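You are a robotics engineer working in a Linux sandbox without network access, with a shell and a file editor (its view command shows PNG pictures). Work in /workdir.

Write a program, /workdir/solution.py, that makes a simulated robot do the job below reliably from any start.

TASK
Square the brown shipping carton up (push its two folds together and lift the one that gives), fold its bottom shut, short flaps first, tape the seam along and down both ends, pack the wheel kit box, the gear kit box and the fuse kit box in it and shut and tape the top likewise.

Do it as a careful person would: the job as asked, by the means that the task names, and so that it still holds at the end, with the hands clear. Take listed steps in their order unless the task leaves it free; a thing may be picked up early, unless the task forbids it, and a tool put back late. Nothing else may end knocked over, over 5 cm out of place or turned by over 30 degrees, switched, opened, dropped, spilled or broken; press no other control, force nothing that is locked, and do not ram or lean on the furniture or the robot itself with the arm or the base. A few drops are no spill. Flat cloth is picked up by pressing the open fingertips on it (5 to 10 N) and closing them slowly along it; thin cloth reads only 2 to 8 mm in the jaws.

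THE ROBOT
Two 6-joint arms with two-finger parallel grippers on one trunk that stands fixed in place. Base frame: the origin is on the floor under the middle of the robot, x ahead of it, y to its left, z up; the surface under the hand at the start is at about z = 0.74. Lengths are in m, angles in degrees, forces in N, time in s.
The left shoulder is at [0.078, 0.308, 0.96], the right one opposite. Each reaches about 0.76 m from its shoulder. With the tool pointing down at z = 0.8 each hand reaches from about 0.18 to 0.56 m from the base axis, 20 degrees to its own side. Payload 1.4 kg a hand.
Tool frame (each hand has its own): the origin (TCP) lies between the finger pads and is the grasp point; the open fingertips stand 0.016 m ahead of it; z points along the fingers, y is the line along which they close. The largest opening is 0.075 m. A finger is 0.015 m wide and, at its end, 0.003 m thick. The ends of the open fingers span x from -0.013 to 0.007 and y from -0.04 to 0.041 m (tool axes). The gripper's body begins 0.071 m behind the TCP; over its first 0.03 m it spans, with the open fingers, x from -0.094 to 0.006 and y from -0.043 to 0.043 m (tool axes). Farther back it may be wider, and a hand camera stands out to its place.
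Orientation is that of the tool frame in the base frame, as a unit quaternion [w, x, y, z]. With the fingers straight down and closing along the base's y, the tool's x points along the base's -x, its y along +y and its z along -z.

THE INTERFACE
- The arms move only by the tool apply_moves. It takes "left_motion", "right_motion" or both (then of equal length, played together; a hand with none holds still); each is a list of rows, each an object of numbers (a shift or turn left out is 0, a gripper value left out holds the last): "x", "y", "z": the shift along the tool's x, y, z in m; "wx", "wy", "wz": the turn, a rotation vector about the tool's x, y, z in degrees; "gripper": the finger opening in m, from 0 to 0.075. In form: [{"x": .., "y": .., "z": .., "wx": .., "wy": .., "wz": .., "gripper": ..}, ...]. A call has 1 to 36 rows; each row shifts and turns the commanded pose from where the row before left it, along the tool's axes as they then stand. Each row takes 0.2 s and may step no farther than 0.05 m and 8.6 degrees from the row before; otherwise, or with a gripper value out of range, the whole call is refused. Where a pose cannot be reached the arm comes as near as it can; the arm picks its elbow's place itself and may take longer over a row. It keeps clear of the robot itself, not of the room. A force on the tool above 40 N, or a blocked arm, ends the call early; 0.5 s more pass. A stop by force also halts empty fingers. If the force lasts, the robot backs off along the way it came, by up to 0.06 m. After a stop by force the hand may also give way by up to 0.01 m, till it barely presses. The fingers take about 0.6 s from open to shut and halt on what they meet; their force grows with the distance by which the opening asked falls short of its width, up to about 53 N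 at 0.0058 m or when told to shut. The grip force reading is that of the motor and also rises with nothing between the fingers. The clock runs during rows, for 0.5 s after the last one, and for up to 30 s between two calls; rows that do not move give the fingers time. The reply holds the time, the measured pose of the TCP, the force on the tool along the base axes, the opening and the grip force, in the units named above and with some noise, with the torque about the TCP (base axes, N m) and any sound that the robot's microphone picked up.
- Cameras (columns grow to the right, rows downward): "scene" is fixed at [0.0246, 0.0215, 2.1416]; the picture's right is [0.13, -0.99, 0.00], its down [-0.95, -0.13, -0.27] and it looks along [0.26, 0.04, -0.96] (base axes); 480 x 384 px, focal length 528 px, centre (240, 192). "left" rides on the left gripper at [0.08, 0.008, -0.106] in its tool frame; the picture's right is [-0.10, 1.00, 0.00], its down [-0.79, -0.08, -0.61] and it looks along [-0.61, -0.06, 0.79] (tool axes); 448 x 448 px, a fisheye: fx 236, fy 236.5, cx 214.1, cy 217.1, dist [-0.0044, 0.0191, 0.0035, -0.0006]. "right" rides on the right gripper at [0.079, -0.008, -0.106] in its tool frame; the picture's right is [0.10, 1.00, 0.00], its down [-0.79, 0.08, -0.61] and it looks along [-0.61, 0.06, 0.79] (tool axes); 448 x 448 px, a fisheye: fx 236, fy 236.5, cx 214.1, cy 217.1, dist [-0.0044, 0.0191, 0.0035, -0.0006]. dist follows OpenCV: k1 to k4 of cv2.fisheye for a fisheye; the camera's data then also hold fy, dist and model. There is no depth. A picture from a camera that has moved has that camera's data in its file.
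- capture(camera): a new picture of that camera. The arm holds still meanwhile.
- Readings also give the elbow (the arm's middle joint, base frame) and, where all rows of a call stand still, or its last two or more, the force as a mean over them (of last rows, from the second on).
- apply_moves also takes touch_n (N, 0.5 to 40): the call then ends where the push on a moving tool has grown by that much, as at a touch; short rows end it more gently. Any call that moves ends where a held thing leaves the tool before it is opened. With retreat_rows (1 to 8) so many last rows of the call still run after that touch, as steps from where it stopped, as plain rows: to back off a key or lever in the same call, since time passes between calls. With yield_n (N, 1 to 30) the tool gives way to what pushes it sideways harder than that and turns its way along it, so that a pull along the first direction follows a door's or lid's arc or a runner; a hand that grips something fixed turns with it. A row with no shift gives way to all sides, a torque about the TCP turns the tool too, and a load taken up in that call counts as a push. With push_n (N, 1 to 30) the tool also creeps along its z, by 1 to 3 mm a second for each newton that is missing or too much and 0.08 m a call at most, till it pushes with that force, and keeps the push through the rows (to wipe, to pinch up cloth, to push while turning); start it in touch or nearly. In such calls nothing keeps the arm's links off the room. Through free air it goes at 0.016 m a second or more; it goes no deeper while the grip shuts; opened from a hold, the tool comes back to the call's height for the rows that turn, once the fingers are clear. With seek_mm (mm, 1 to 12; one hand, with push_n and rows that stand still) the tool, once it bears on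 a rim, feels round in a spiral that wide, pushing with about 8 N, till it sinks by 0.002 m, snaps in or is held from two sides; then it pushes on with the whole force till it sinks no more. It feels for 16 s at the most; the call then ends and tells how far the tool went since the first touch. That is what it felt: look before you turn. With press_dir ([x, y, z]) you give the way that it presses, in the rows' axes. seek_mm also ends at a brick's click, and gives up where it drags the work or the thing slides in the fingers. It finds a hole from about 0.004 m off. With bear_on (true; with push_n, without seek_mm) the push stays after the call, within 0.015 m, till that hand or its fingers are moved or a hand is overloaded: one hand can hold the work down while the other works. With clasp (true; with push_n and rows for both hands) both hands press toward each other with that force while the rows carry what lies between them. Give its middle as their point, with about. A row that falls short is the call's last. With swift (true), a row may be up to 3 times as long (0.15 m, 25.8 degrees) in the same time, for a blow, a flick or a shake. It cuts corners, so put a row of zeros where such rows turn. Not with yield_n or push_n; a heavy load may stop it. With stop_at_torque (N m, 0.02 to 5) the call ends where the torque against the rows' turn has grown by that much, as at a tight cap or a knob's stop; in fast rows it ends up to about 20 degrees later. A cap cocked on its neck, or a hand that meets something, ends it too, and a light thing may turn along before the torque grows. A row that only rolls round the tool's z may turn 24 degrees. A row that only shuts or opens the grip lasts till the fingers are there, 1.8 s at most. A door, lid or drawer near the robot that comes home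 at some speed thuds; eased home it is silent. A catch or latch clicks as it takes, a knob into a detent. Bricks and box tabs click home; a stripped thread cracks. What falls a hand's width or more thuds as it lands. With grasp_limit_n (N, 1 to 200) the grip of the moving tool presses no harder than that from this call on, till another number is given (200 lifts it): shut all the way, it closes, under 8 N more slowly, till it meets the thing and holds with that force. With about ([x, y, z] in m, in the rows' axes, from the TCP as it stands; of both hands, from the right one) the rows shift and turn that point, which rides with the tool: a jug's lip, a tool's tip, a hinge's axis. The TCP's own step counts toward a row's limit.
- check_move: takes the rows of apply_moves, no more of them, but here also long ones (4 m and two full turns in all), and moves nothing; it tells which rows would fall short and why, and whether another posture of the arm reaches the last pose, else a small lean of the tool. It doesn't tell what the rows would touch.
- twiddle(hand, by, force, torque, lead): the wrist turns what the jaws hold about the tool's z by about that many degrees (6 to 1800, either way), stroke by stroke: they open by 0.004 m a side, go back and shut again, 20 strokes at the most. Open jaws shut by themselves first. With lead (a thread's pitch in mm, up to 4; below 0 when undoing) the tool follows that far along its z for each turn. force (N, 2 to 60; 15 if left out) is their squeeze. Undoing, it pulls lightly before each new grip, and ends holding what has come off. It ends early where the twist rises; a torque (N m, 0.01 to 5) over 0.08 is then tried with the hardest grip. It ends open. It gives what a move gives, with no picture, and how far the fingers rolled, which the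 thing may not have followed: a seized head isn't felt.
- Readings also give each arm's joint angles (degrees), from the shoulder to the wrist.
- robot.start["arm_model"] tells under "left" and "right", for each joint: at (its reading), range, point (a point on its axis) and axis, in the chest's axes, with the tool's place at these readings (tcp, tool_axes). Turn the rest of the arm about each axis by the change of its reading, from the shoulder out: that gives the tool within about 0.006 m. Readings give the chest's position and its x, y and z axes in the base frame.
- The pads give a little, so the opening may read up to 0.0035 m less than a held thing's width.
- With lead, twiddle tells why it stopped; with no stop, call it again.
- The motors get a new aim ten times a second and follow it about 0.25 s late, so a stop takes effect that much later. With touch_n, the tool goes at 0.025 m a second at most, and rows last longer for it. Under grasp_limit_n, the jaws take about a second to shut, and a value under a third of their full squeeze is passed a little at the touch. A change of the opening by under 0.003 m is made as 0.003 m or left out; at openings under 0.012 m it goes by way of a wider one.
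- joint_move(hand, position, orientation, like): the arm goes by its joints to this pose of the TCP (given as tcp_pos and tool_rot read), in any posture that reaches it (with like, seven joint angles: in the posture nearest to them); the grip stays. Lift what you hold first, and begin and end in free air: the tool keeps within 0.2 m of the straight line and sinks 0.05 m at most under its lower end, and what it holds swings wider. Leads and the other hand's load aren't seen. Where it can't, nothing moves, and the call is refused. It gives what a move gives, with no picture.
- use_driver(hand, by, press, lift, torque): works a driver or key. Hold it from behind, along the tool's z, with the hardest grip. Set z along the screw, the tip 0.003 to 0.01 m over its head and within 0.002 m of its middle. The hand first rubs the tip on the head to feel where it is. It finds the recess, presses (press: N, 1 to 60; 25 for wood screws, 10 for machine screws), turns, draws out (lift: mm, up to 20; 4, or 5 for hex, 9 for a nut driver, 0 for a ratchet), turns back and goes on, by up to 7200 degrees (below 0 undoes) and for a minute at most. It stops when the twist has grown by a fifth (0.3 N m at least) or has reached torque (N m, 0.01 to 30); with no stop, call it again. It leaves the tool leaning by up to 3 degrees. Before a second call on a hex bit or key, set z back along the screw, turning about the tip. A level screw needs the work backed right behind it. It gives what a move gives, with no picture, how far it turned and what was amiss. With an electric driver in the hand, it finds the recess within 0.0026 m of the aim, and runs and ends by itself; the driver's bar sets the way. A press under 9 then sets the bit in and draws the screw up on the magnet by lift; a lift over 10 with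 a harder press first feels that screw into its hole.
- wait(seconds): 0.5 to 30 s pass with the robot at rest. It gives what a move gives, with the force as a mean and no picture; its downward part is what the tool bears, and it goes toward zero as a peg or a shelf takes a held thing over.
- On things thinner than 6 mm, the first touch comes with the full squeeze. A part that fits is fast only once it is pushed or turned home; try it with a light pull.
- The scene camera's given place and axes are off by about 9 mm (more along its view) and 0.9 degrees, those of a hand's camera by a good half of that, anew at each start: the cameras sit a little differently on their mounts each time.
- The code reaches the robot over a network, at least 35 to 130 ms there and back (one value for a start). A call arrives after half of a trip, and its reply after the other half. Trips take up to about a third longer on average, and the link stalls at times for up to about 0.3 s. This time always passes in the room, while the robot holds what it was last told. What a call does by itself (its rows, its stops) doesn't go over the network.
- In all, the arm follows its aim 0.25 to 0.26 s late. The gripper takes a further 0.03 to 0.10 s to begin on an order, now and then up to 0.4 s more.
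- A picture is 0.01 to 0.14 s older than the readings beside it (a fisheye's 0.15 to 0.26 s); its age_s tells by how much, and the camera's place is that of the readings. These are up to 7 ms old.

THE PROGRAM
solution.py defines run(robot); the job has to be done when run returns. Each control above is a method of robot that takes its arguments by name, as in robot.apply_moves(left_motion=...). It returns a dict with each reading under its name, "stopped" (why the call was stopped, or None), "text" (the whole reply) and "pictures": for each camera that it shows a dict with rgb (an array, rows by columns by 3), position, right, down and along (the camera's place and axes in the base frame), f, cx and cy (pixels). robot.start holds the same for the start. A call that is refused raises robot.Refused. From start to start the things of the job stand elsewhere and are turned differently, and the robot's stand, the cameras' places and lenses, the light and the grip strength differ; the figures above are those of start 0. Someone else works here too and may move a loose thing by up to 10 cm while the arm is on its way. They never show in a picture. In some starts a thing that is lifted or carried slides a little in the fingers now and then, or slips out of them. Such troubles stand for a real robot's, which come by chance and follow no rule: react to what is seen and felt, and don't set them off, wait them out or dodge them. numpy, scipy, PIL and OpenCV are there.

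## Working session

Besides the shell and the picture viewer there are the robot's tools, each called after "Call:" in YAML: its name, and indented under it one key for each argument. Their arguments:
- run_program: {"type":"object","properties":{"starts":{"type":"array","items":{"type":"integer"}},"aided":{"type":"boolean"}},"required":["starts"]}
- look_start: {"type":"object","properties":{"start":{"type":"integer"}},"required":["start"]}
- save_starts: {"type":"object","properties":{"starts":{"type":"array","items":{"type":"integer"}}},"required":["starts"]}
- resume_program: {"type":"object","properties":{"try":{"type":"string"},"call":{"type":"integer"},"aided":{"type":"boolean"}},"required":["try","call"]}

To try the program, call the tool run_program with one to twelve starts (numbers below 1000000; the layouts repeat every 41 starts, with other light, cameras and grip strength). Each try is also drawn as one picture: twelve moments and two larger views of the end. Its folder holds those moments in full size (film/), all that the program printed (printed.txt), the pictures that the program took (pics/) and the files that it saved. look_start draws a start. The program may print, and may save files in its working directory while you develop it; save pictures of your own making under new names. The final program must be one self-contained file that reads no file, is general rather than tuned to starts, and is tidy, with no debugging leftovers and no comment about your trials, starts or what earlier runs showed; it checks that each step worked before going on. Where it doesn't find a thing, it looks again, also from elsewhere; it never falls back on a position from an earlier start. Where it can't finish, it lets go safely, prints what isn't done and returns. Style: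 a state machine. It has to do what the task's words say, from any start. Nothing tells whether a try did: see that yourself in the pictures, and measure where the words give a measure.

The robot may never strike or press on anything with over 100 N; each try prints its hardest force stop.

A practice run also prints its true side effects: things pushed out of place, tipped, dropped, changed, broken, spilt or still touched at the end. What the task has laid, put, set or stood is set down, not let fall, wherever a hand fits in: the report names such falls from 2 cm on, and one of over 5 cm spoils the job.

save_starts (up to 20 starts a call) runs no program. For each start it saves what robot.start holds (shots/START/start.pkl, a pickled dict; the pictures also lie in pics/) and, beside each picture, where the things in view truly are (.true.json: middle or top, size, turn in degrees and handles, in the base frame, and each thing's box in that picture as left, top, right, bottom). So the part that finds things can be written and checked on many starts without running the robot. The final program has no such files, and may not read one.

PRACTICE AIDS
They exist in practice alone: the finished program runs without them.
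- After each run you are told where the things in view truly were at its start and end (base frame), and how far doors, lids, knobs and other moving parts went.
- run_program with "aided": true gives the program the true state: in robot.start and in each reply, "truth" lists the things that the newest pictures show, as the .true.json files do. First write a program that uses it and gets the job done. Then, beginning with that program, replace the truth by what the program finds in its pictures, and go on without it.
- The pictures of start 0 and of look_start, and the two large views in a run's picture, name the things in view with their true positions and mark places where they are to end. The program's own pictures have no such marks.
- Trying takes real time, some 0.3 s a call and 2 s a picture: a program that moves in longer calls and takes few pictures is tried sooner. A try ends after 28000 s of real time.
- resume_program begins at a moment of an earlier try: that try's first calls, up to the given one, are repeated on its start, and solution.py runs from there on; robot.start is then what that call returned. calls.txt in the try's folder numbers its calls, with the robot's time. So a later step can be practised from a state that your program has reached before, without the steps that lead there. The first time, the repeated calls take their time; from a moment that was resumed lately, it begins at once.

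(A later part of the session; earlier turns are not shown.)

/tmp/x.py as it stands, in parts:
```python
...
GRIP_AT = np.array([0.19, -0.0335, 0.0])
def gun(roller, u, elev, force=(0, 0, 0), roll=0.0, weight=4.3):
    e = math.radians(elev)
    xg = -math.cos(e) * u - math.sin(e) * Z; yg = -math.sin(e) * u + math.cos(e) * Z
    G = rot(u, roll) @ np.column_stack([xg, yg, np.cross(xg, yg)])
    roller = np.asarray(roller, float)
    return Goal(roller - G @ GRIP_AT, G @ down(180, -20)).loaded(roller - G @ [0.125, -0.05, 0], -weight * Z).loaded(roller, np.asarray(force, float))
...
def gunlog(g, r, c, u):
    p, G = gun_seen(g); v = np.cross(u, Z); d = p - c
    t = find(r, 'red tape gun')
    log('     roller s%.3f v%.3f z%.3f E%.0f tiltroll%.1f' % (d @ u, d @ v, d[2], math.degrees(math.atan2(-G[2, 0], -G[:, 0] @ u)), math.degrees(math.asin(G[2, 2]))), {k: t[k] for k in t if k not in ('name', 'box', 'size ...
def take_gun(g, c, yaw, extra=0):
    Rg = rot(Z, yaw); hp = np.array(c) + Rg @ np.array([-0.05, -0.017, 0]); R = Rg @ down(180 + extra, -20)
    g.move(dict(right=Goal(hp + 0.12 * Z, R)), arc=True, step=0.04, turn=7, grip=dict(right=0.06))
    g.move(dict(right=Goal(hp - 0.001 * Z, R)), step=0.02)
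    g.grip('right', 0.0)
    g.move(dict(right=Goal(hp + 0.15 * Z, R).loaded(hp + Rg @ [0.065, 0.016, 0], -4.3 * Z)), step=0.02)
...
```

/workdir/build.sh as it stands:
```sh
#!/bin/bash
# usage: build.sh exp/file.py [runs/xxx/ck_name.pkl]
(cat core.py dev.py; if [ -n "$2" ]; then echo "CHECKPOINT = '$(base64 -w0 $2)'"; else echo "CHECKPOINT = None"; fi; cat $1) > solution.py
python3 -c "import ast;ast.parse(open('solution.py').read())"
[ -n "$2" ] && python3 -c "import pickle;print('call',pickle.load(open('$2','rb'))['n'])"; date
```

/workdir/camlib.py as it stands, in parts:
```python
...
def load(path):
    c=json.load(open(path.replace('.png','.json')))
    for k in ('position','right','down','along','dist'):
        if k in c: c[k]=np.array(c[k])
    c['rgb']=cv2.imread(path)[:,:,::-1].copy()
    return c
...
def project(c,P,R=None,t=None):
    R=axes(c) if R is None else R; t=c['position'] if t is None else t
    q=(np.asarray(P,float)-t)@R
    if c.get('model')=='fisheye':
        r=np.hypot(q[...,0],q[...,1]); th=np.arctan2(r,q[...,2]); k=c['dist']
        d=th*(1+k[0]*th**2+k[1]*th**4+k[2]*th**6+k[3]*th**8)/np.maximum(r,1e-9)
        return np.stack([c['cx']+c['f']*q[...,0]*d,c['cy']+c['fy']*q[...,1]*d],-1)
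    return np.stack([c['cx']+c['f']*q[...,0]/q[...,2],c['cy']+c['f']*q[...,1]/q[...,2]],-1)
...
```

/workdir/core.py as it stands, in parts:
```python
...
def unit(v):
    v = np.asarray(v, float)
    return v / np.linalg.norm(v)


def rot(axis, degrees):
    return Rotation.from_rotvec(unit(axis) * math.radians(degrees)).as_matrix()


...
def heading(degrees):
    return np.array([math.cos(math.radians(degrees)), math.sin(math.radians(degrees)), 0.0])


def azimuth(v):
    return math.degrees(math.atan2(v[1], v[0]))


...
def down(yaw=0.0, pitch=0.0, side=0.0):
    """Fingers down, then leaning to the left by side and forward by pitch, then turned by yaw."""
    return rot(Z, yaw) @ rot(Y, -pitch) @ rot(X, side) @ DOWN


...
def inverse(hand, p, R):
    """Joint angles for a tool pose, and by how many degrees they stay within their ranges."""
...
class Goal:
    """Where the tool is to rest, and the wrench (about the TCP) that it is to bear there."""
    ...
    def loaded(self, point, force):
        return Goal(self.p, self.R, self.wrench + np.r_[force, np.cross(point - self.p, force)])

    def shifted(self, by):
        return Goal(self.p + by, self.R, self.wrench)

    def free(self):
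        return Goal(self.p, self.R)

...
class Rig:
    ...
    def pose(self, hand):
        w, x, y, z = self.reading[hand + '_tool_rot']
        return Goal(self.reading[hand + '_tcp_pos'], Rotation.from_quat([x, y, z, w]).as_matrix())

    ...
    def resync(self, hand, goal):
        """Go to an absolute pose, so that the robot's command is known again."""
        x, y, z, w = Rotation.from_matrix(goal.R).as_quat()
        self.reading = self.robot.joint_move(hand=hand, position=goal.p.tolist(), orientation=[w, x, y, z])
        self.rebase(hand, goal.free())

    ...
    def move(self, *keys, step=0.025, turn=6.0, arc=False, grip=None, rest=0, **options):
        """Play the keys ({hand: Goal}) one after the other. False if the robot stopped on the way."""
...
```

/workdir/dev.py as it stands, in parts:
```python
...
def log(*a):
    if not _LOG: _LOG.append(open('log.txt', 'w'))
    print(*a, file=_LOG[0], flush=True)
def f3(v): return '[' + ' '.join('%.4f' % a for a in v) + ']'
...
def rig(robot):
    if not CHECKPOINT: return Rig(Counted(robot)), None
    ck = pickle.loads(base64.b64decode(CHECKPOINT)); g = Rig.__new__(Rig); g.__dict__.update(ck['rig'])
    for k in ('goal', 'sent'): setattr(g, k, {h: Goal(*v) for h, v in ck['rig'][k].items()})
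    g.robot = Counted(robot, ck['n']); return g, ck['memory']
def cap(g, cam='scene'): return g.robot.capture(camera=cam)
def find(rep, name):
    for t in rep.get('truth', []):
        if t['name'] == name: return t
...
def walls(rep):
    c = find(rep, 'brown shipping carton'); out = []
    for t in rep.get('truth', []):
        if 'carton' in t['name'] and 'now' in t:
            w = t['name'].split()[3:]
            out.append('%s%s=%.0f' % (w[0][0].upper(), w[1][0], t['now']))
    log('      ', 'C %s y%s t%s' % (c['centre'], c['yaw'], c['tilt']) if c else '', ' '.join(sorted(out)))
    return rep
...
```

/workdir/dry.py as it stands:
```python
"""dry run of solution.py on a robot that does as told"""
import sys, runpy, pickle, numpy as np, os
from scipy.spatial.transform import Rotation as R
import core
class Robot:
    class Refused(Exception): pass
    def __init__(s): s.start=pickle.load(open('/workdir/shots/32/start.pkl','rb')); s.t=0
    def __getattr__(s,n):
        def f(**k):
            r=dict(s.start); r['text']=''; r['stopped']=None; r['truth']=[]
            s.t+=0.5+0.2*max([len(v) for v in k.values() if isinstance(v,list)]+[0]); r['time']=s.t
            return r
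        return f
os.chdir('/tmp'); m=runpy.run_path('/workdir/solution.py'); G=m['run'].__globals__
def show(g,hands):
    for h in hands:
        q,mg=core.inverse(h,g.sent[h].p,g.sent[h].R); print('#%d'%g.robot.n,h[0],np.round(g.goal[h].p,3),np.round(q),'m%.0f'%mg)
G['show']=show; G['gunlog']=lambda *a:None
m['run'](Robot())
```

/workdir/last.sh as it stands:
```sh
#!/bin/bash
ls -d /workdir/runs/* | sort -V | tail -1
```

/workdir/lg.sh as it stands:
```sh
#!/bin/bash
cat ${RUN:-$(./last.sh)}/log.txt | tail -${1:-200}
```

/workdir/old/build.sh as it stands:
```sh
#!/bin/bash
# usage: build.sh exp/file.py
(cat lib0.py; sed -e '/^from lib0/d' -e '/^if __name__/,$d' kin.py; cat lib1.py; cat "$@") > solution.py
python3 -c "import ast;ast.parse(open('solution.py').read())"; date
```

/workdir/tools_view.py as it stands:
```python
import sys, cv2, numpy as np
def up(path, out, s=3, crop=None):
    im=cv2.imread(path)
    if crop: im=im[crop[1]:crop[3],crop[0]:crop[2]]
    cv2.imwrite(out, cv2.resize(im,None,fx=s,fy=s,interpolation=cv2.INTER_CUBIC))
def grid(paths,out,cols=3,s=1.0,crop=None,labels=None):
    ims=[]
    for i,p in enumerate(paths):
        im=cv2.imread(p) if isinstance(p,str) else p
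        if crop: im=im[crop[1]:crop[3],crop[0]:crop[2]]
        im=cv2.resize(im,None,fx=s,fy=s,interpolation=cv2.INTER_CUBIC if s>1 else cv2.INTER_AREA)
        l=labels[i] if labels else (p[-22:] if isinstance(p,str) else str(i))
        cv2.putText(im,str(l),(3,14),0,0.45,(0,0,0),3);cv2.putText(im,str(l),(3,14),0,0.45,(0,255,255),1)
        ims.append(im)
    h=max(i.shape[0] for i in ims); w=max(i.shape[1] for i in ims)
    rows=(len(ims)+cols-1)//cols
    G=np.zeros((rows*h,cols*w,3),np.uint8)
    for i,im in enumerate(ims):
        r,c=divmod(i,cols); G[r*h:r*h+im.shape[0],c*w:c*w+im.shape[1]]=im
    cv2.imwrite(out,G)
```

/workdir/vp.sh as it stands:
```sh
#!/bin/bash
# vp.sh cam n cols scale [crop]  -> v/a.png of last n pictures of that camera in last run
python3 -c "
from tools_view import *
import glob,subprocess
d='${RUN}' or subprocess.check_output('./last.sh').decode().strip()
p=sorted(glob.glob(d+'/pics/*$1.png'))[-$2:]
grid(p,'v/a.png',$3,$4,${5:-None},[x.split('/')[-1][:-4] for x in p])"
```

```bash
cd /workdir && ./lg.sh | sed "s/'foot_top_z.*//; s/Bw=93//; s/Lw=87//; s/Rw=87//"; ./vp.sh scene 12 4 1.3 "(160,90,420,330)"
```

```text
   >> ['heard: rip']
#150 t268 r p[0.5557 -0.2350 1.0493] e[-1 -1 -3] er[0.5 1.2 -0.0] F[11 -7 -2] g21.8 q[-7 18 91 15 38 -16] 
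#151 t271 r p[0.5257 -0.1987 1.1264] e[-3 8 -1] er[1.9 1.6 1.2] F[2 -1 -8] g21.8 q[-0 8 88 23 46 -20] 
       C [0.365, -0.155, 0.866] y-44.0 t90 Bb=90  Fb=88 Ft=1 Lb=97 Lt=1  Rb=95 Rt=-0 
     roller s-0.107 v0.004 z0.071 E90 tiltroll-0.3 {'centre': [0.539, -0.213, 1.075], 'yaw': 61.0, 'tilt': 90, 
   >> ['heard: snap, rip']
#153 t275 r p[0.4815 -0.1649 1.1238] e[-3 -1 -0] er[-0.6 0.4 -0.2] F[4 -2 6] g21.8 q[9 -6 103 16 60 -25] 
       C [0.366, -0.154, 0.866] y-44.0 t90 Bb=90  Fb=90 Ft=-0 Lb=97 Lt=1  Rb=95 Rt=-0 
     roller s-0.094 v-0.005 z0.065 E78 tiltroll0.7 {'centre': [0.5, -0.185, 1.08], 'yaw': -46.0, 'tilt': 89, 
   >> ['heard: rip']
#155 t279 r p[0.4401 -0.1240 1.1228] e[3 -5 -0] er[-0.8 -0.7 -1.2] F[5 -0 6] g21.8 q[20 -14 111 13 72 -24] 
       C [0.366, -0.154, 0.866] y-44.0 t90 Bb=90  Fb=90 Ft=-0 Lb=97 Lt=1  Rt=-0 
     roller s-0.049 v-0.003 z0.065 E74 tiltroll0.1 {'centre': [0.462, -0.147, 1.08], 'yaw': -45.0, 'tilt': 90, 
== checkpoint ontop call 157
#158 t282 l p[0.3782 -0.0612 0.9580] e[4 -3 1] er[-0.6 -1.3 0.9] F[-0 0 -3] g70.0 q[50 18 97 22 95 5] 
       C [0.366, -0.154, 0.866] y-44.0 t90 Bb=90  Fb=90 Ft=-0 Lb=97 Lt=1  Rt=-0 
     roller s-0.049 v-0.003 z0.065 E74 tiltroll0.1 {'centre': [0.462, -0.147, 1.08], 'yaw': -45.0, 'tilt': 90, 
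#160 t284 l p[0.4723 0.0415 0.9748] e[6 4 -1] er[1.4 -1.9 1.3] F[-8 2 -2] g0.0 q[19 27 84 32 50 3] 
       C [0.366, -0.154, 0.866] y-44.0 t90 Bb=90  Fb=90 Lb=97 Lt=1  Rt=-0 
     roller s-0.049 v-0.003 z0.065 E74 tiltroll0.1 {'centre': [0.462, -0.147, 1.08], 'yaw': -45.0, 'tilt': 90, 
#162 t287 l p[0.4167 -0.0057 0.9280] e[-7 1 -1] er[-0.2 1.5 -1.0] F[2 4 16] g0.0 q[27 24 100 16 52 11] 
       C [0.363, -0.157, 0.866] y-44.0 t90 Bb=90  Fb=90 Ft=3 Lb=97 Lt=1  Rt=-0 
     roller s-0.048 v-0.003 z0.065 E74 tiltroll0.0 {'centre': [0.461, -0.147, 1.08], 'yaw': -45.0, 'tilt': 90, 
   >> ['heard: rip, rip, rip, rip']
#164 t292 r p[0.3471 -0.0329 1.1102] e[3 -4 -2] er[-1.0 -0.4 -0.8] F[2 -1 5] g21.8 q[53 -20 121 7 108 -27] 
       C [0.363, -0.158, 0.866] y-44.0 t90 Bb=90  Fb=90 Ft=3 Lb=97 Lt=1  Rb=95 Rt=-0 
     roller s0.032 v-0.003 z0.064 E59 tiltroll0.5 {'centre': [0.377, -0.063, 1.076], 'yaw': -46.0, 'tilt': 89, 
   >> ['heard: rip, rip, rip']
#166 t297 r p[0.2619 0.0477 1.0714] e[3 -5 -7] er[-1.8 -0.3 -1.6] F[1 -6 0] g21.8 q[81 -6 123 -6 140 -37] 
       C [0.363, -0.158, 0.866] y-44.0 t90 Bb=90  Fb=90 Ft=3 Lb=97 Lt=1  Rb=95 Rt=-0 
     roller s0.091 v-0.008 z0.061 E39 tiltroll1.1 {'centre': [0.298, 0.013, 1.052], 'yaw': -46.0, 'tilt': 88, 
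== checkpoint nearend call 168
   >> ['heard: rip']
#169 t306 r p[0.2069 0.1052 0.9940] e[1 1 6] er[-1.1 -0.7 0.1] F[-4 3 1] g21.8 q[93 21 126 -45 156 -66] 
       C [0.365, -0.159, 0.866] y-44.0 t90 Bb=90  Fb=90 Ft=2 Lb=97 Lt=1  Rb=95 Rt=-0 
     roller s0.121 v0.001 z0.050 E14 tiltroll0.3 {'centre': [0.245, 0.076, 0.996], 'yaw': -42.0, 'tilt': 89, 
#171 t308 r p[0.2065 0.1053 0.9746] e[1 1 15] er[-6.0 -3.3 0.6] F[-6 5 5] g21.8 q[93 25 127 -50 156 -72] 
       C [0.371, -0.163, 0.866] y-42.0 t90 Bb=90  Fb=90 Ft=1 Lb=97 Lt=1  Rb=95 Rt=-0 
     roller s0.115 v0.001 z0.048 E8 tiltroll2.1 {'centre': [0.244, 0.077, 0.982], 'yaw': -41.0, 'tilt': 87, 
#173 t311 r p[0.2521 0.0649 1.0712] e[6 -0 42] er[0.6 -6.1 -0.9] F[-5 4 2] g21.8 q[83 -3 126 -19 142 -38] 
       C [0.371, -0.163, 0.866] y-42.0 t90 Bb=90  Fb=90 Ft=1 Lb=97 Lt=1  Rb=95 Rt=-0 
     roller s0.116 v0.015 z0.056 E41 tiltroll-4.7 {'centre': [0.287, 0.036, 1.051], 'yaw': -39.0, 'tilt': 94, 
#175 t313 r p[0.2229 0.0904 1.0275] e[-0 3 3] er[1.6 0.5 0.6] F[1 -7 -5] g21.8 q[87 3 124 -14 142 -27] 
       C [0.371, -0.164, 0.866] y-42.0 t90 Bb=90  Fb=90 Ft=1 Lb=97 Lt=1  Rb=95 Rt=-0 
     roller s0.170 v0.005 z0.001 E47 tiltroll-0.8 {'centre': [0.26, 0.059, 1.0], 'yaw': -41.0, 'tilt': 90, 
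#177 t315 r p[0.2220 0.0897 1.1320] e[-1 2 -2] er[0.4 0.5 0.3] F[2 -0 -9] g21.8 q[87 -1 103 12 143 -27] 
#178 t317 l p[0.4543 0.0193 1.0097] e[3 -2 3] er[-0.7 -1.0 0.1] F[-1 0 -2] g0.0 q[27 21 82 37 64 0] 
       C [0.374, -0.162, 0.866] y-42.0 t90 Bb=90  Fb=90 Ft=1 Lb=97 Lt=1  Rb=95 Rt=-0 
     roller s0.166 v-0.001 z0.108 E45 tiltroll0.4 {'centre': [0.257, 0.059, 1.104], 'yaw': -43.0, 'tilt': 89, 
       C [0.374, -0.162, 0.866] y-42.0 t90 Bb=90 Bt=2  Fb=90 Ft=1 Lb=97 Lt=1  Rb=95 
     roller s0.166 v-0.001 z0.108 E45 tiltroll0.4 {'centre': [0.256, 0.059, 1.104], 'yaw': -43.0, 'tilt': 89, 
```

View /workdir/v/a.png

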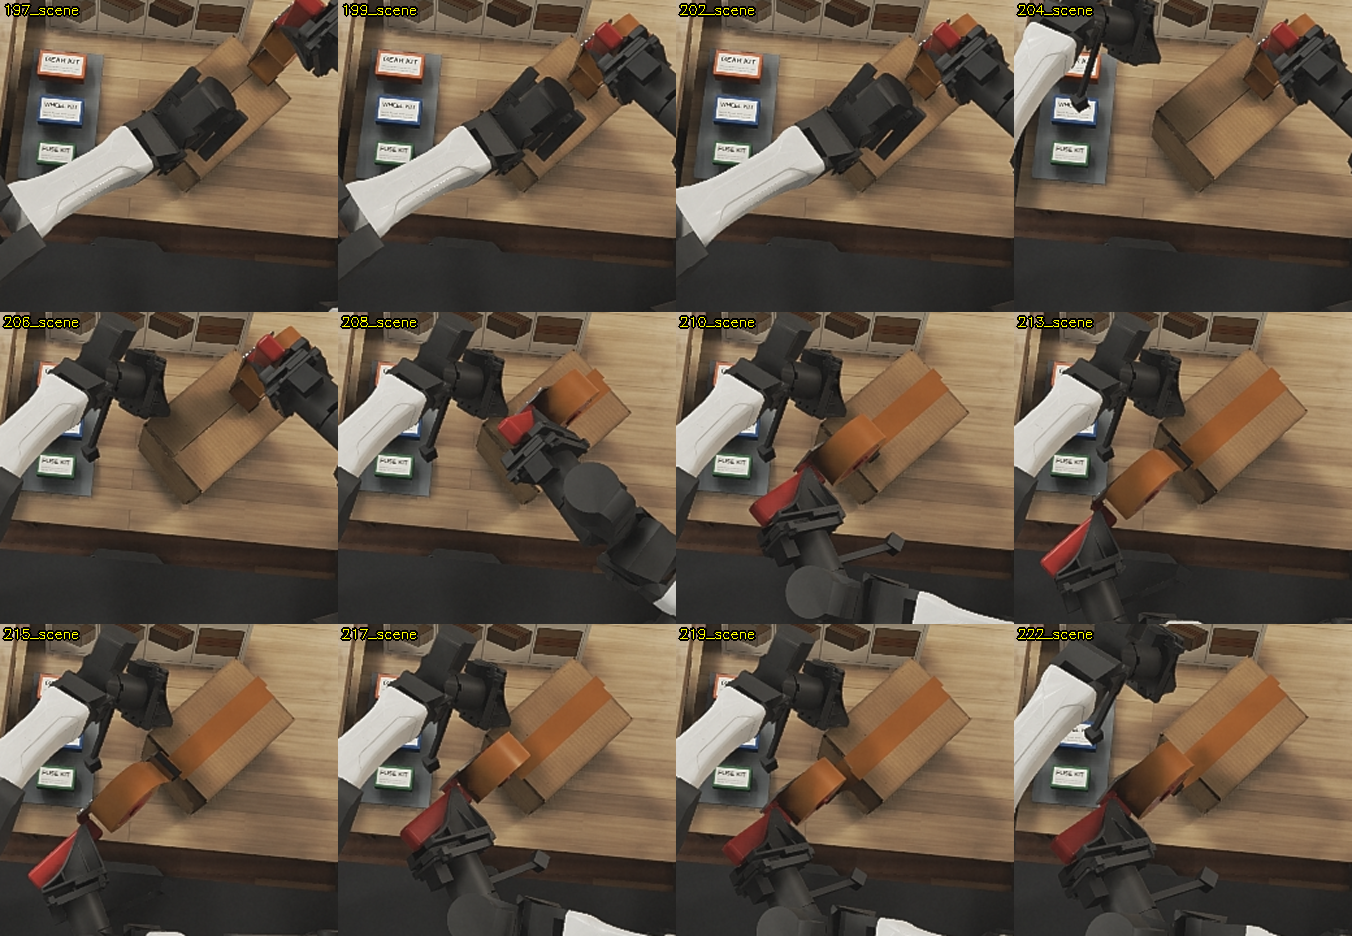

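```bash
cd /workdir
cat > exp/e31.py <<'E'
def run(robot):
    g, _ = rig(robot); g.robot.n = 180
    c, u = np.array([0.427, -0.107, 0.866]), heading(138)
    g.resync('right', Goal([0.3, -0.42, 1.1], g.pose('right').R))
    Rl = down(-42, 60)
    g.resync('left', Goal(c + 0.2 * u + 0.06 * Z, Rl)); cap(g, 'left'); cap(g)
E
cat exp/common.py exp/e31.py > /tmp/x.py; ./build.sh /tmp/x.py; python3 -c "
from tools_view import *
import glob
d='runs/038_start32/pics/'
p=sorted(glob.glob(d+'*.png'))
a=cv2.imread(p[-1]); b=cv2.resize(cv2.imread(p[-2])[110:240,240:410],None,fx=4,fy=4,interpolation=cv2.INTER_CUBIC)
grid([cv2.resize(a,None,fx=1.4,fy=1.4),b],'v/a.png',2,1)"; tail -3 runs/038_start32/calls.txt
```

```text
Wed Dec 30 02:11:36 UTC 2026
178 317.1 s apply_moves
179 317.2 s capture
180 317.3 s capture
```

View /workdir/v/a.png

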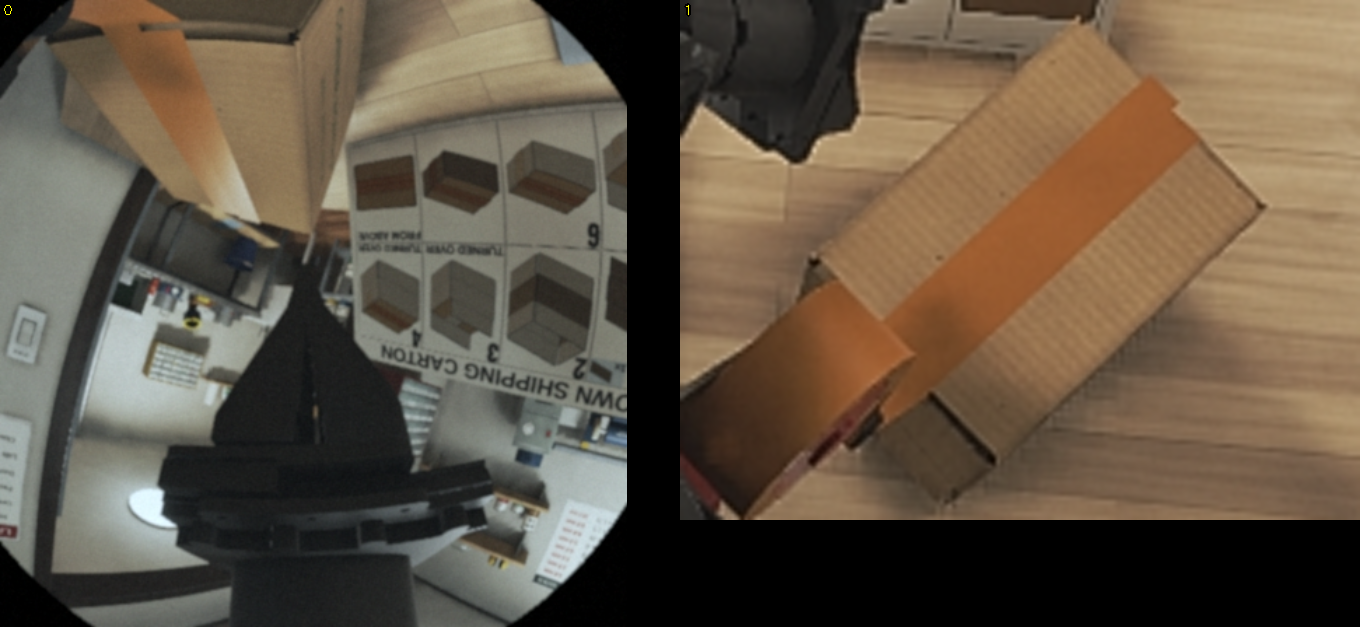

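```bash
cd /workdir && cat > exp/e32.py <<'E'
def run(robot):
    g, _ = rig(robot)
    c, Rg = np.array([0.43, -0.52, 0.769]), rot(Z, 10)
    nose = c + Rg @ [0.125, -0.03, 0.02]
    def view(target, dist, R, up=-0.45):
        cam, a = np.array([0.079, -0.008, -0.106]), np.array([-0.61, 0.06, 0.79]); dn = np.array([-0.79, 0.08, -0.61])
        return Goal(target - R @ (cam + unit(a + math.tan(up) * dn) * dist), R)
    for dist, R, up in ((0.16, down(0, 15), -0.75), (0.13, down(-60, 20), -0.7), (0.13, down(50, 25), -0.7), (0.15, down(-85, 40), -0.65), (0.14, down(80, 40), -0.65)):
        G = view(nose, dist, R, up)
        if inverse('right', G.p, G.R)[1] < 1 or G.p[2] < 0.80: log('skip', f3(G.p), inverse('right', G.p, G.R)); continue
        g.move(dict(right=G), arc=True, step=0.04, turn=7, rest=2)
        log(find(cap(g, 'right'), 'red tape gun'))
E
./build.sh exp/e32.py; python3 dry.py; cat /tmp/log.txt; python3 -c "
from tools_view import *
d='runs/005_start4/pics/'
grid([d+x for x in ['004_right.png','007_right.png','009_right.png']],'v/a.png',3,1)"
```

```text
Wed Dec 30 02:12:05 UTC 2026
#1 r [ 0.569 -0.558  0.873] [-21.  66.  30.  62. 126.  59.] m5
skip [0.6351 -0.5181 0.8648] (array([-20.79322018,  75.53215295,  13.76      ,  76.64480348,
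        84.72823932, -20.14253301]), -79.178454821215)
skip [0.6015 -0.5852 0.8403] (array([-26.97373567,  77.58958217,  13.76      ,  71.68031359,
       100.74329064,  31.41892716]), -54.36366144655225)
skip [0.5944 -0.4713 0.8464] (array([-20.71942953,  76.04582261,  13.76      ,  81.44096362,
        66.48964123, -68.89453621]), -18.622822595035892)
None
skip [0.5569 -0.4892 0.8651] (array([ -28.37213508,   76.43685706,   13.76      ,  104.61719231,
         52.40873662, -113.43896036]), -48.642342509612746)
```

View /workdir/v/a.png

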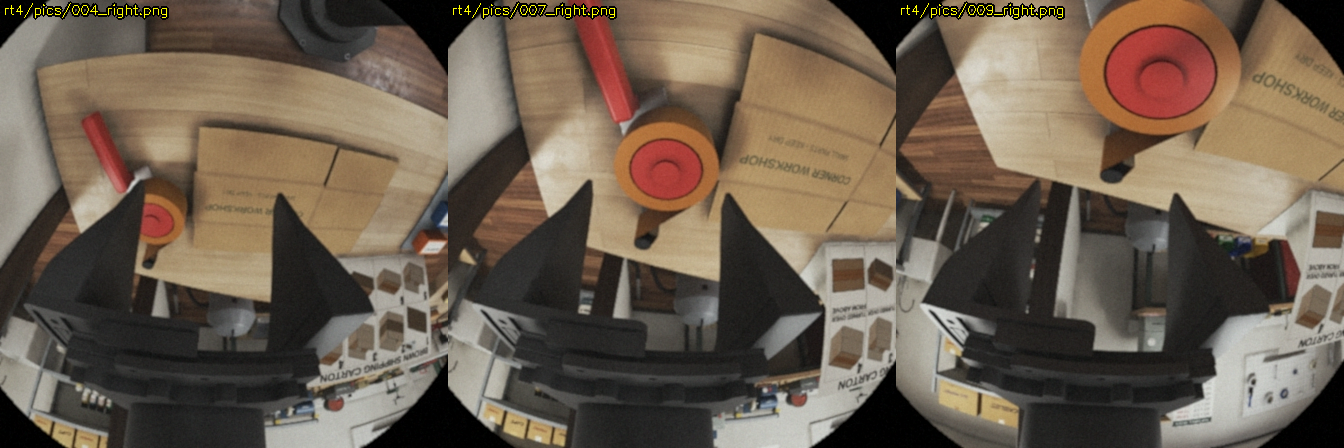

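```bash
cd /workdir && cat > exp/e32.py <<'E'
def run(robot):
    g, _ = rig(robot)
    take_gun(g, [0.43, -0.52, 0.769], 10, 9)
    roller = np.array([0.40, 0.02, 0.83])
    def view(target, dist, R, up=-0.45):
        cam, a = np.array([0.08, 0.008, -0.106]), np.array([-0.61, -0.06, 0.79]); dn = np.array([-0.79, -0.08, -0.61])
        return Goal(target - R @ (cam + unit(a + math.tan(up) * dn) * dist), R)
    def held(G):
        return Goal(roller - G @ GRIP_AT, G @ down(180, -20)).loaded(roller - G @ [0.125, -0.05, 0], -4.3 * Z)
    G = rot(Z, 105)
    g.move(dict(right=held(G)), arc=True, step=0.04, turn=7)
    for dist, R, up in ((0.17, down(-10, 5), -0.65), (0.15, down(-60, 20), -0.6), (0.14, down(-60, 50), -0.6), (0.15, down(0, 40), -0.6)):
        g.move(dict(left=view(roller + G @ [0, 0.02, 0], dist, R, up)), arc=True, step=0.04, turn=7, rest=2)
        log(find(cap(g, 'left'), 'red tape gun'))
E
cat exp/common.py exp/e32.py > /tmp/x.py; ./build.sh /tmp/x.py; python3 dry.py
```

```text
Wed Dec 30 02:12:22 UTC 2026
#1 r [ 0.384 -0.545  0.889] [-51.  21. 106.  44.  70. 113.] m5
#2 r [ 0.384 -0.545  0.768] [-51.  39. 114.  20.  70. 113.] m5
#4 r [ 0.384 -0.545  0.919] [-51.  18.  99.  52.  67. 113.] m5
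#5 r [ 0.417 -0.172  0.83 ] [ 5. 35. 98. 49. 66. 79.] m39Traceback (most recent call last):
  File "/workdir/dry.py", line 19, in <module>
    m['run'](Robot())
    ~~~~~~~~^^^^^^^^^
  File "/workdir/solution.py", line 354, in run
    g.move(dict(left=view(roller + G @ [0, 0.02, 0], dist, R, up)), arc=True, step=0.04, turn=7, rest=2)
    ~~~~~~^^^^^^^^^^^^^^^^^^^^^^^^^^^^^^^^^^^^^^^^^^^^^^^^^^^^^^^^^^^^^^^^^^^^^^^^^^^^^^^^^^^^^^^^^^^^^^
  File "/workdir/solution.py", line 198, in move
    plans = {hand: self.commands(hand, [row[hand] for row in path]) for hand in path[0]}
                   ~~~~~~~~~~~~~^^^^^^^^^^^^^^^^^^^^^^^^^^^^^^^^^^^
  File "/workdir/solution.py", line 186, in commands
    raise Trouble('the %s hand cannot reach %s' % (hand, np.round(goal.p, 3)))
<run_path>.Trouble: the left hand cannot reach [0.461 0.04  0.904]
```

```bash
cd /workdir && sed -i 's/roller = np.array(\[0.40, 0.02, 0.83\])/roller = np.array([0.36, 0.05, 0.80])/; s/((0.17, down(-10, 5), -0.65), (0.15, down(-60, 20), -0.6), (0.14, down(-60, 50), -0.6), (0.15, down(0, 40), -0.6))/((0.18, down(-40, 8), -0.68), (0.15, down(-60, 25), -0.6), (0.14, down(-70, 55), -0.6), (0.14, down(10, 50), -0.6))/' exp/e32.py; cat exp/common.py exp/e32.py > /tmp/x.py; ./build.sh /tmp/x.py; python3 dry.py 2>&1 | tail -5
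```

```text
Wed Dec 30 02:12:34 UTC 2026
#5 r [ 0.377 -0.142  0.8  ] [ 11.  32. 113.  36.  66.  84.] m34
#6 l [ 0.391 -0.009  0.885] [43. 47. 59. 64. 91.  4.] m24
#8 l [0.357 0.001 0.87 ] [ 44.  23. 102.  29.  82. -15.] m59
#10 l [0.338 0.03  0.878] [ 34.   4. 140. -15.  61. -23.] m35
#12 l [0.362 0.041 0.877] [ 54.  17. 118.  18. 134.  53.] m44
```

Call:
run_program:
  starts: [32]
  aided: true

```text
start 32: the program ran to its end; ended at 27 s after 13 calls; force stops 0; side effects: order gun is still touched; picture: runs/039_start32/film.png
truly, at the start (base frame, m): brown shipping carton middle [0.425, -0.16, 0.742], turned -90.0 degrees; wheel kit box middle [0.425, 0.185, 0.765], turned -90.0 degrees; brown shipping carton inside top [0.38, -0.16, 0.818], turned -90.0 degrees; gear kit box middle [0.517, 0.185, 0.768], turned -90.0 degrees; fuse kit box middle [0.337, 0.185, 0.762], turned -90.0 degrees; oak board middle [0.35, 0.44, 0.865], turned -90.0 degrees; battery lead middle [0.444, 0.623, 0.854], turned -90.0 degrees; brown shipping carton back wall middle [0.425, -0.31, 0.751], turned to 178.0 degrees (shut 90.0, open 0.0); battery lead middle [0.48, 0.623, 0.854], turned -90.0 degrees; brown shipping carton back bottom flap middle [0.336, -0.31, 0.751], turned to 0.0 degrees (shut 90.0, open 0.0); sanding block middle [0.51, 0.4, 0.865], turned -90.0 degrees; brown shipping carton back top flap middle [0.514, -0.31, 0.751], turned to 0.0 degrees (shut 90.0, open 0.0); brown shipping carton front bottom flap middle [0.336, -0.16, 0.742], turned to 0.0 degrees (shut 90.0, open 0.0); brown shipping carton left wall middle [0.425, -0.125, 0.748], turned to 2.0 degrees (shut 90.0, open 0.0); brown shipping carton left bottom flap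 middle [0.34, -0.125, 0.748], turned to 0.0 degrees (shut 90.0, open 0.0); brown shipping carton front top flap middle [0.514, -0.16, 0.742], turned to 0.0 degrees (shut 90.0, open 0.0)
truly, at the end (base frame, m): brown shipping carton middle [0.425, -0.16, 0.742], turned -90.0 degrees; wheel kit box middle [0.425, 0.185, 0.765], turned -90.0 degrees; brown shipping carton inside top [0.38, -0.16, 0.818], turned -90.0 degrees; gear kit box middle [0.517, 0.185, 0.768], turned -90.0 degrees; fuse kit box middle [0.337, 0.185, 0.762], turned -90.0 degrees; brown shipping carton left bottom flap middle [0.34, -0.125, 0.748], turned to 0.0 degrees (shut 90.0, open 0.0); red tape gun middle [0.35, -0.109, 0.801], turned 107.0 degrees; brown shipping carton left wall middle [0.425, -0.125, 0.748], turned to 2.0 degrees (shut 90.0, open 0.0); brown shipping carton front bottom flap middle [0.336, -0.16, 0.742], turned to 0.0 degrees (shut 90.0, open 0.0); brown shipping carton left top flap middle [0.51, -0.125, 0.748], turned to 0.0 degrees (shut 90.0, open 0.0); brown shipping carton front top flap middle [0.514, -0.16, 0.742], turned to 0.0 degrees (shut 90.0, open 0.0); brown shipping carton back bottom flap middle [0.336, -0.31, 0.751], turned to 0.0 degrees (shut 90.0, open 0.0); brown shipping carton back wall middle [0.425, -0.31, 0.751], turned to 178.0 degrees (shut 90.0, open 0.0); order board middle [0.425, 0.185, 0.744], turned -90.0 degrees; brown shipping carton back top flap middle [0.514, -0.31, 0.751], turned to 0.0 degrees (shut 90.0, open 0.0); carton leaflet middle [0.71, 0.03, 0.873], turned -90.0 degrees
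truly, parts that move: brown shipping carton back wall turns from 90 (shut) to 0 (open) degrees: 178 at the start, 178 to 178 on the way, 178 at the end; brown shipping carton back bottom flap turns from 90 (shut) to 0 (open) degrees: 0 at the start, 0 to 0 on the way, 0 at the end; brown shipping carton back top flap turns from 90 (shut) to 0 (open) degrees: 0 at the start, 0 to 0 on the way, 0 at the end; brown shipping carton front bottom flap turns from 90 (shut) to 0 (open) degrees: 0 at the start, 0 to 0 on the way, 0 at the end; brown shipping carton left wall turns from 90 (shut) to 0 (open) degrees: 2 at the start, 2 to 2 on the way, 2 at the end; brown shipping carton left bottom flap turns from 90 (shut) to 0 (open) degrees: 0 at the start, 0 to 0 on the way, 0 at the end; brown shipping carton front top flap turns from 90 (shut) to 0 (open) degrees: 0 at the start, 0 to 0 on the way, 0 at the end; heat gun switch turns from -7 (shut) to 7 (open) degrees: -7 at the start, -7 to -7 on the way, -7 at the end
```

```bash
cd /workdir && ./lg.sh | cut -c1-200; ./vp.sh left 4 2 2 "(60,0,400,230)"
```

```text
#1 t5 r p[0.3838 -0.5445 0.8856] e[0 1 -3] er[-0.2 0.3 1.1] F[4 -4 0] g60.1 q[-50 23 105 45 72 111] 
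#2 t7 r p[0.3815 -0.5439 0.7671] e[-2 2 -1] er[0.9 0.2 -0.5] F[1 0 2] g60.1 q[-50 38 114 22 71 112] 
#4 t11 r p[0.3851 -0.5509 0.9206] e[1 -5 2] er[-1.4 0.1 -1.1] F[0 0 -7] g21.8 q[-50 20 101 51 72 113] 
#5 t14 r p[0.3782 -0.1446 0.8020] e[1 -2 2] er[-0.4 -0.8 -0.4] F[-1 1 -2] g21.8 q[10 32 114 36 71 85] 
#6 t18 l p[0.3924 -0.0105 0.8863] e[1 -2 1] er[-0.2 -1.1 0.2] F[-8 7 -1] g74.9 q[43 46 61 64 91 3] 
{'name': 'red tape gun', 'centre': [0.351, -0.109, 0.801], 'size': [0.307, 0.125, 0.058], 'yaw': 107.0, 'tilt': 2, 'foot_top_z': [0.765, 0.837], 'handles': [[0.394, -0.194, 0.805]]}
#8 t21 l p[0.3574 0.0004 0.8668] e[-0 -1 -3] er[0.1 0.1 -0.2] F[6 -5 -0] g74.9 q[44 25 102 30 83 -15] 
{'name': 'red tape gun', 'centre': [0.35, -0.109, 0.801], 'size': [0.307, 0.125, 0.058], 'yaw': 107.0, 'tilt': 2, 'foot_top_z': [0.765, 0.837], 'handles': [[0.394, -0.194, 0.805]]}
#10 t23 l p[0.3384 0.0277 0.8770] e[0 -2 -1] er[0.3 -0.3 -0.1] F[4 -4 -1] g74.9 q[35 6 139 -14 62 -22] 
{'name': 'red tape gun', 'centre': [0.35, -0.109, 0.801], 'size': [0.307, 0.125, 0.058], 'yaw': 107.0, 'tilt': 2, 'foot_top_z': [0.765, 0.836], 'handles': [[0.394, -0.194, 0.804]]}
#12 t27 l p[0.3620 0.0411 0.8765] e[-0 0 -0] er[0.1 0.1 0.1] F[-3 7 0] g74.9 q[53 16 119 17 133 52] 
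{'name': 'red tape gun', 'centre': [0.35, -0.109, 0.801], 'size': [0.307, 0.125, 0.058], 'yaw': 107.0, 'tilt': 2, 'foot_top_z': [0.765, 0.836], 'handles': [[0.393, -0.194, 0.804]]}
```

View /workdir/v/a.png

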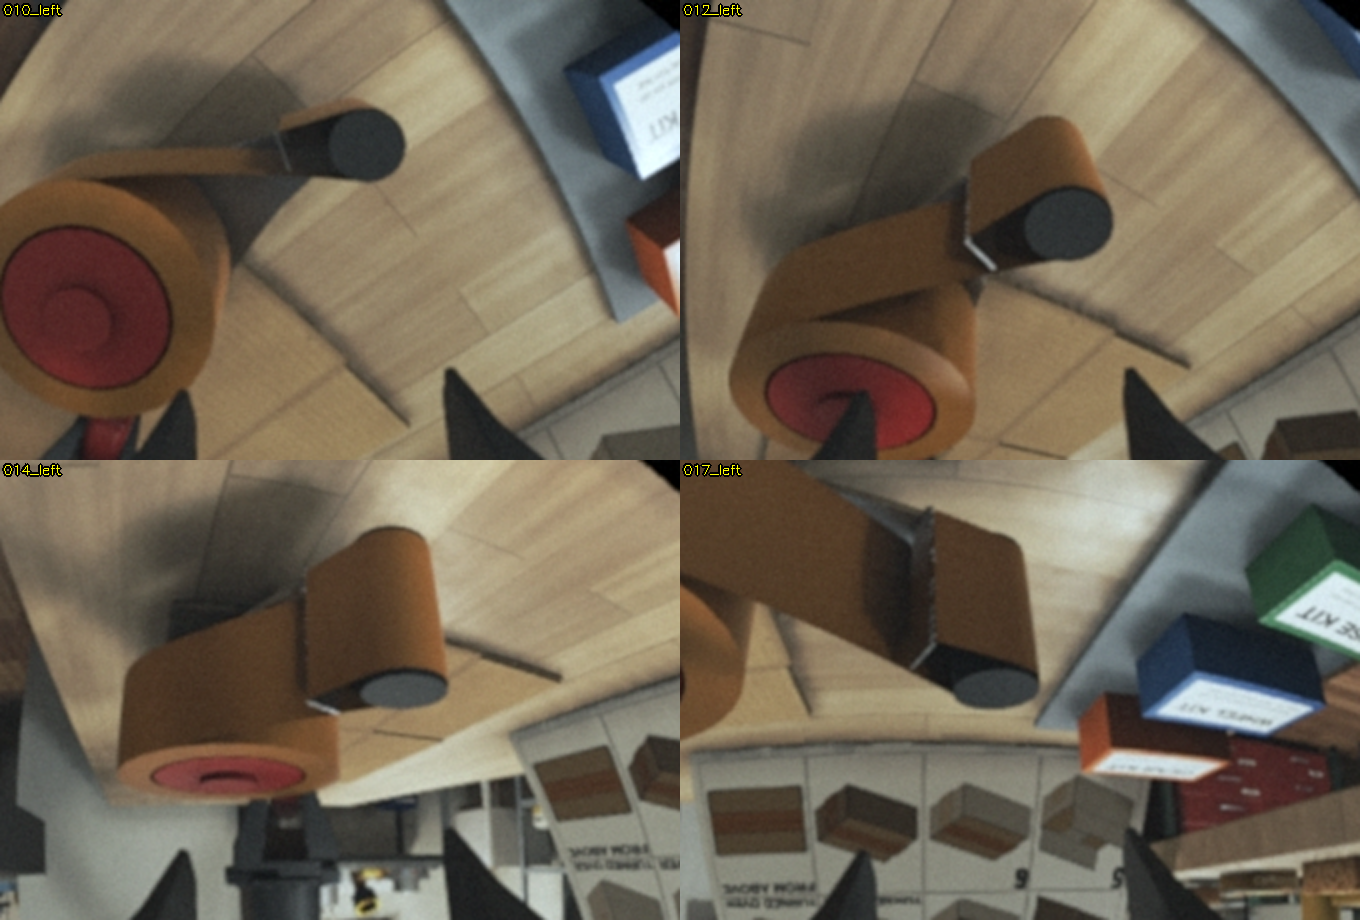

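```bash
cd /workdir && python3 - <<'E'
from camlib import *
from core import *
from tools_view import grid
ims=[]
for n in ('010','012'):
    c=load(f'runs/039_start32/pics/{n}_left.png')
    G=rot(Z,107); C=np.array([0.35,-0.109,0.801])
    res=0.0003
    xs=np.arange(-0.04,0.18,res); ys=np.arange(0.08,-0.09,-res)
    P=np.stack(list(np.meshgrid(xs,ys))+[np.full((len(ys),len(xs)),0.024)],-1)@G.T+C
    uv=project(c,P).astype(np.float32)
    im=cv2.remap(c['rgb'][:,:,::-1],uv[...,0],uv[...,1],cv2.INTER_CUBIC)
    im=np.clip((im/255.)**0.7*255,0,255).astype(np.uint8)
    for x in np.arange(-0.04,0.18,0.02):
        for y in np.arange(-0.08,0.081,0.02):
            cv2.drawMarker(im,(int((x+0.04)/res),int((0.08-y)/res)),(255,0,0),0,6)
        cv2.putText(im,'%.2f'%x,(int((x+0.04)/res)-12,560),0,0.35,(0,255,255))
    for y in np.arange(-0.08,0.081,0.02): cv2.putText(im,'%.2f'%y,(0,int((0.08-y)/res)),0,0.35,(0,255,255))
    ims.append(im)
grid(ims,'v/a.png',2)
E
```

```text
(no output)
```

View /workdir/v/a.png

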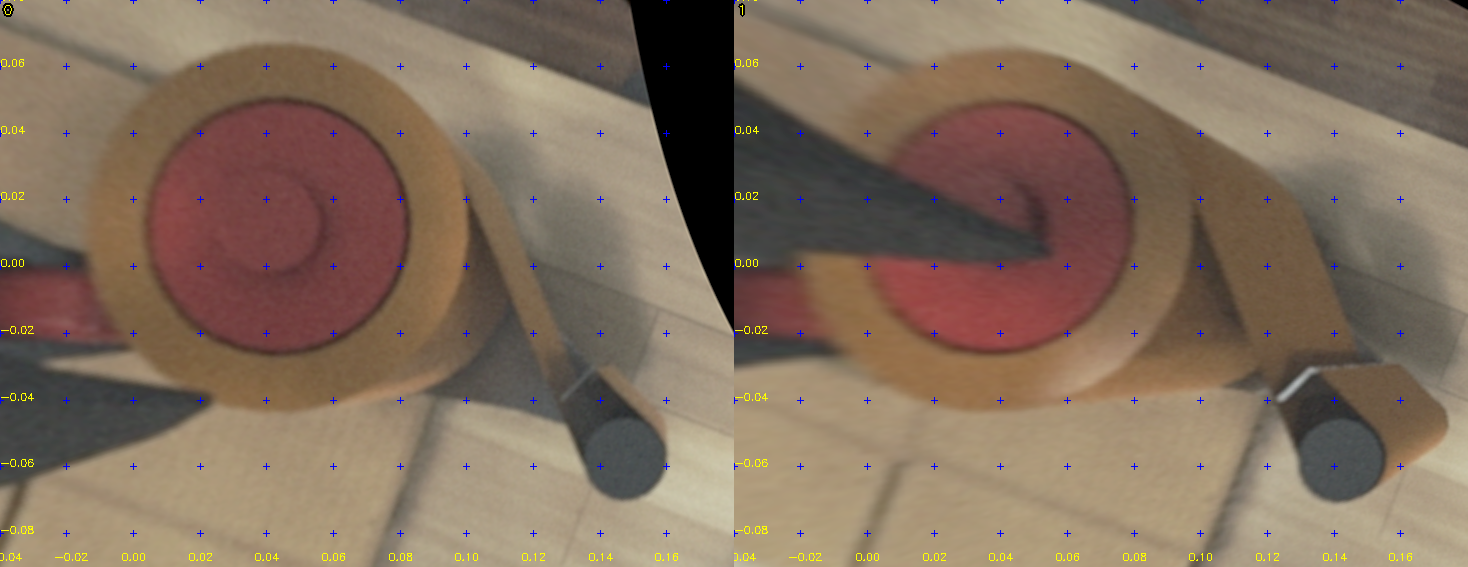

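```bash
cd /workdir
cat > exp/e33.py <<'E'
def run(robot):
    g, (c, u) = rig(robot)
    def P(s, z): return c + s * u + z * Z
    top = 0.053 + 0.012; end = 0.111 + 0.012
    def look(cam='scene'): r = walls(cap(g, cam)); gunlog(g, r, c, u)
    def G(s, z, E, F=(0, 0, 0)): return dict(right=gun(P(s, z), u, E, F))
    g.move(G(0.11, top, 35, 4 * Z), G(end + 0.015, top, 30), step=0.004, turn=4); look()
    for z in (0.045, 0.025, 0.0):
        g.move(G(end + 0.015, z, 30), step=0.005); look()
    g.move(G(end, 0.0, 30, 2.5 * u), step=0.004); look()
    g.move(G(end, 0.03, 30, 2.5 * u), step=0.004); look()
    g.move(G(end, -0.005, 30, 2.5 * u), step=0.004); look()
    for E in (45, 55, 65):
        g.move(G(end, -0.005, E, 2.5 * u), step=0.006, turn=4); look()
    g.move(G(end + 0.04, 0.0, 55), step=0.006); look()
    g.move(G(end + 0.04, 0.12, 55), step=0.02)
    g.move(dict(right=gun([0.42, -0.4, 1.0], u, 60)), step=0.03)
    g.move(dict(left=g.goal['left'].free().shifted(0.06 * Z)))
    g.move(dict(left=Goal(c + 0.12 * u + 0.07 * Z, down(azimuth(-u), 35)))); look('left'); look()
E
cat exp/common.py exp/e33.py > /tmp/x.py; ./build.sh /tmp/x.py runs/038_start32/ck_nearend.pkl; python3 dry.py
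```

```text
call 168
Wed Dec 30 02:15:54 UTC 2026
#169 r [0.215 0.096 1.055] [ 91.   6. 117. -17. 153. -47.] m25
#171 r [0.215 0.096 1.035] [ 91.   8. 121. -22. 153. -47.] m25
#173 r [0.215 0.096 1.015] [ 91.  10. 124. -27. 153. -47.] m25
#175 r [0.215 0.096 0.99 ] [ 91.  13. 127. -33. 153. -47.] m25
#177 r [0.225 0.085 0.99 ] [ 88.  10. 130. -33. 153. -50.] m25
#179 r [0.225 0.085 1.02 ] [ 88.   6. 125. -24. 153. -50.] m25
#181 r [0.225 0.085 0.985] [ 88.  12. 131. -34. 153. -50.] m25
#183 r [0.252 0.06  1.019] [ 81.  -4. 130. -17. 141. -34.] m37
#185 r [0.273 0.039 1.036] [ 74. -11. 129. -11. 132. -27.] m46
#187 r [0.296 0.017 1.047] [ 65. -17. 128.  -6. 120. -20.] m47
#189 r [0.244 0.067 1.041] [ 82.  -5. 123. -11. 137. -22.] m41
#191 r [0.244 0.067 1.161] [ 82.  -6.  96.  19. 137. -22.] m41
#192 r [ 0.372 -0.354  1.181] [-35. -19.  95.  51.  24. -73.] m22
#193 l [ 0.423 -0.007  0.989] [28. 20. 89. 29. 52. 12.] m50
#194 l [ 0.334 -0.019  0.936] [ 51.  11. 106.  28.  94.   4.] m60
```

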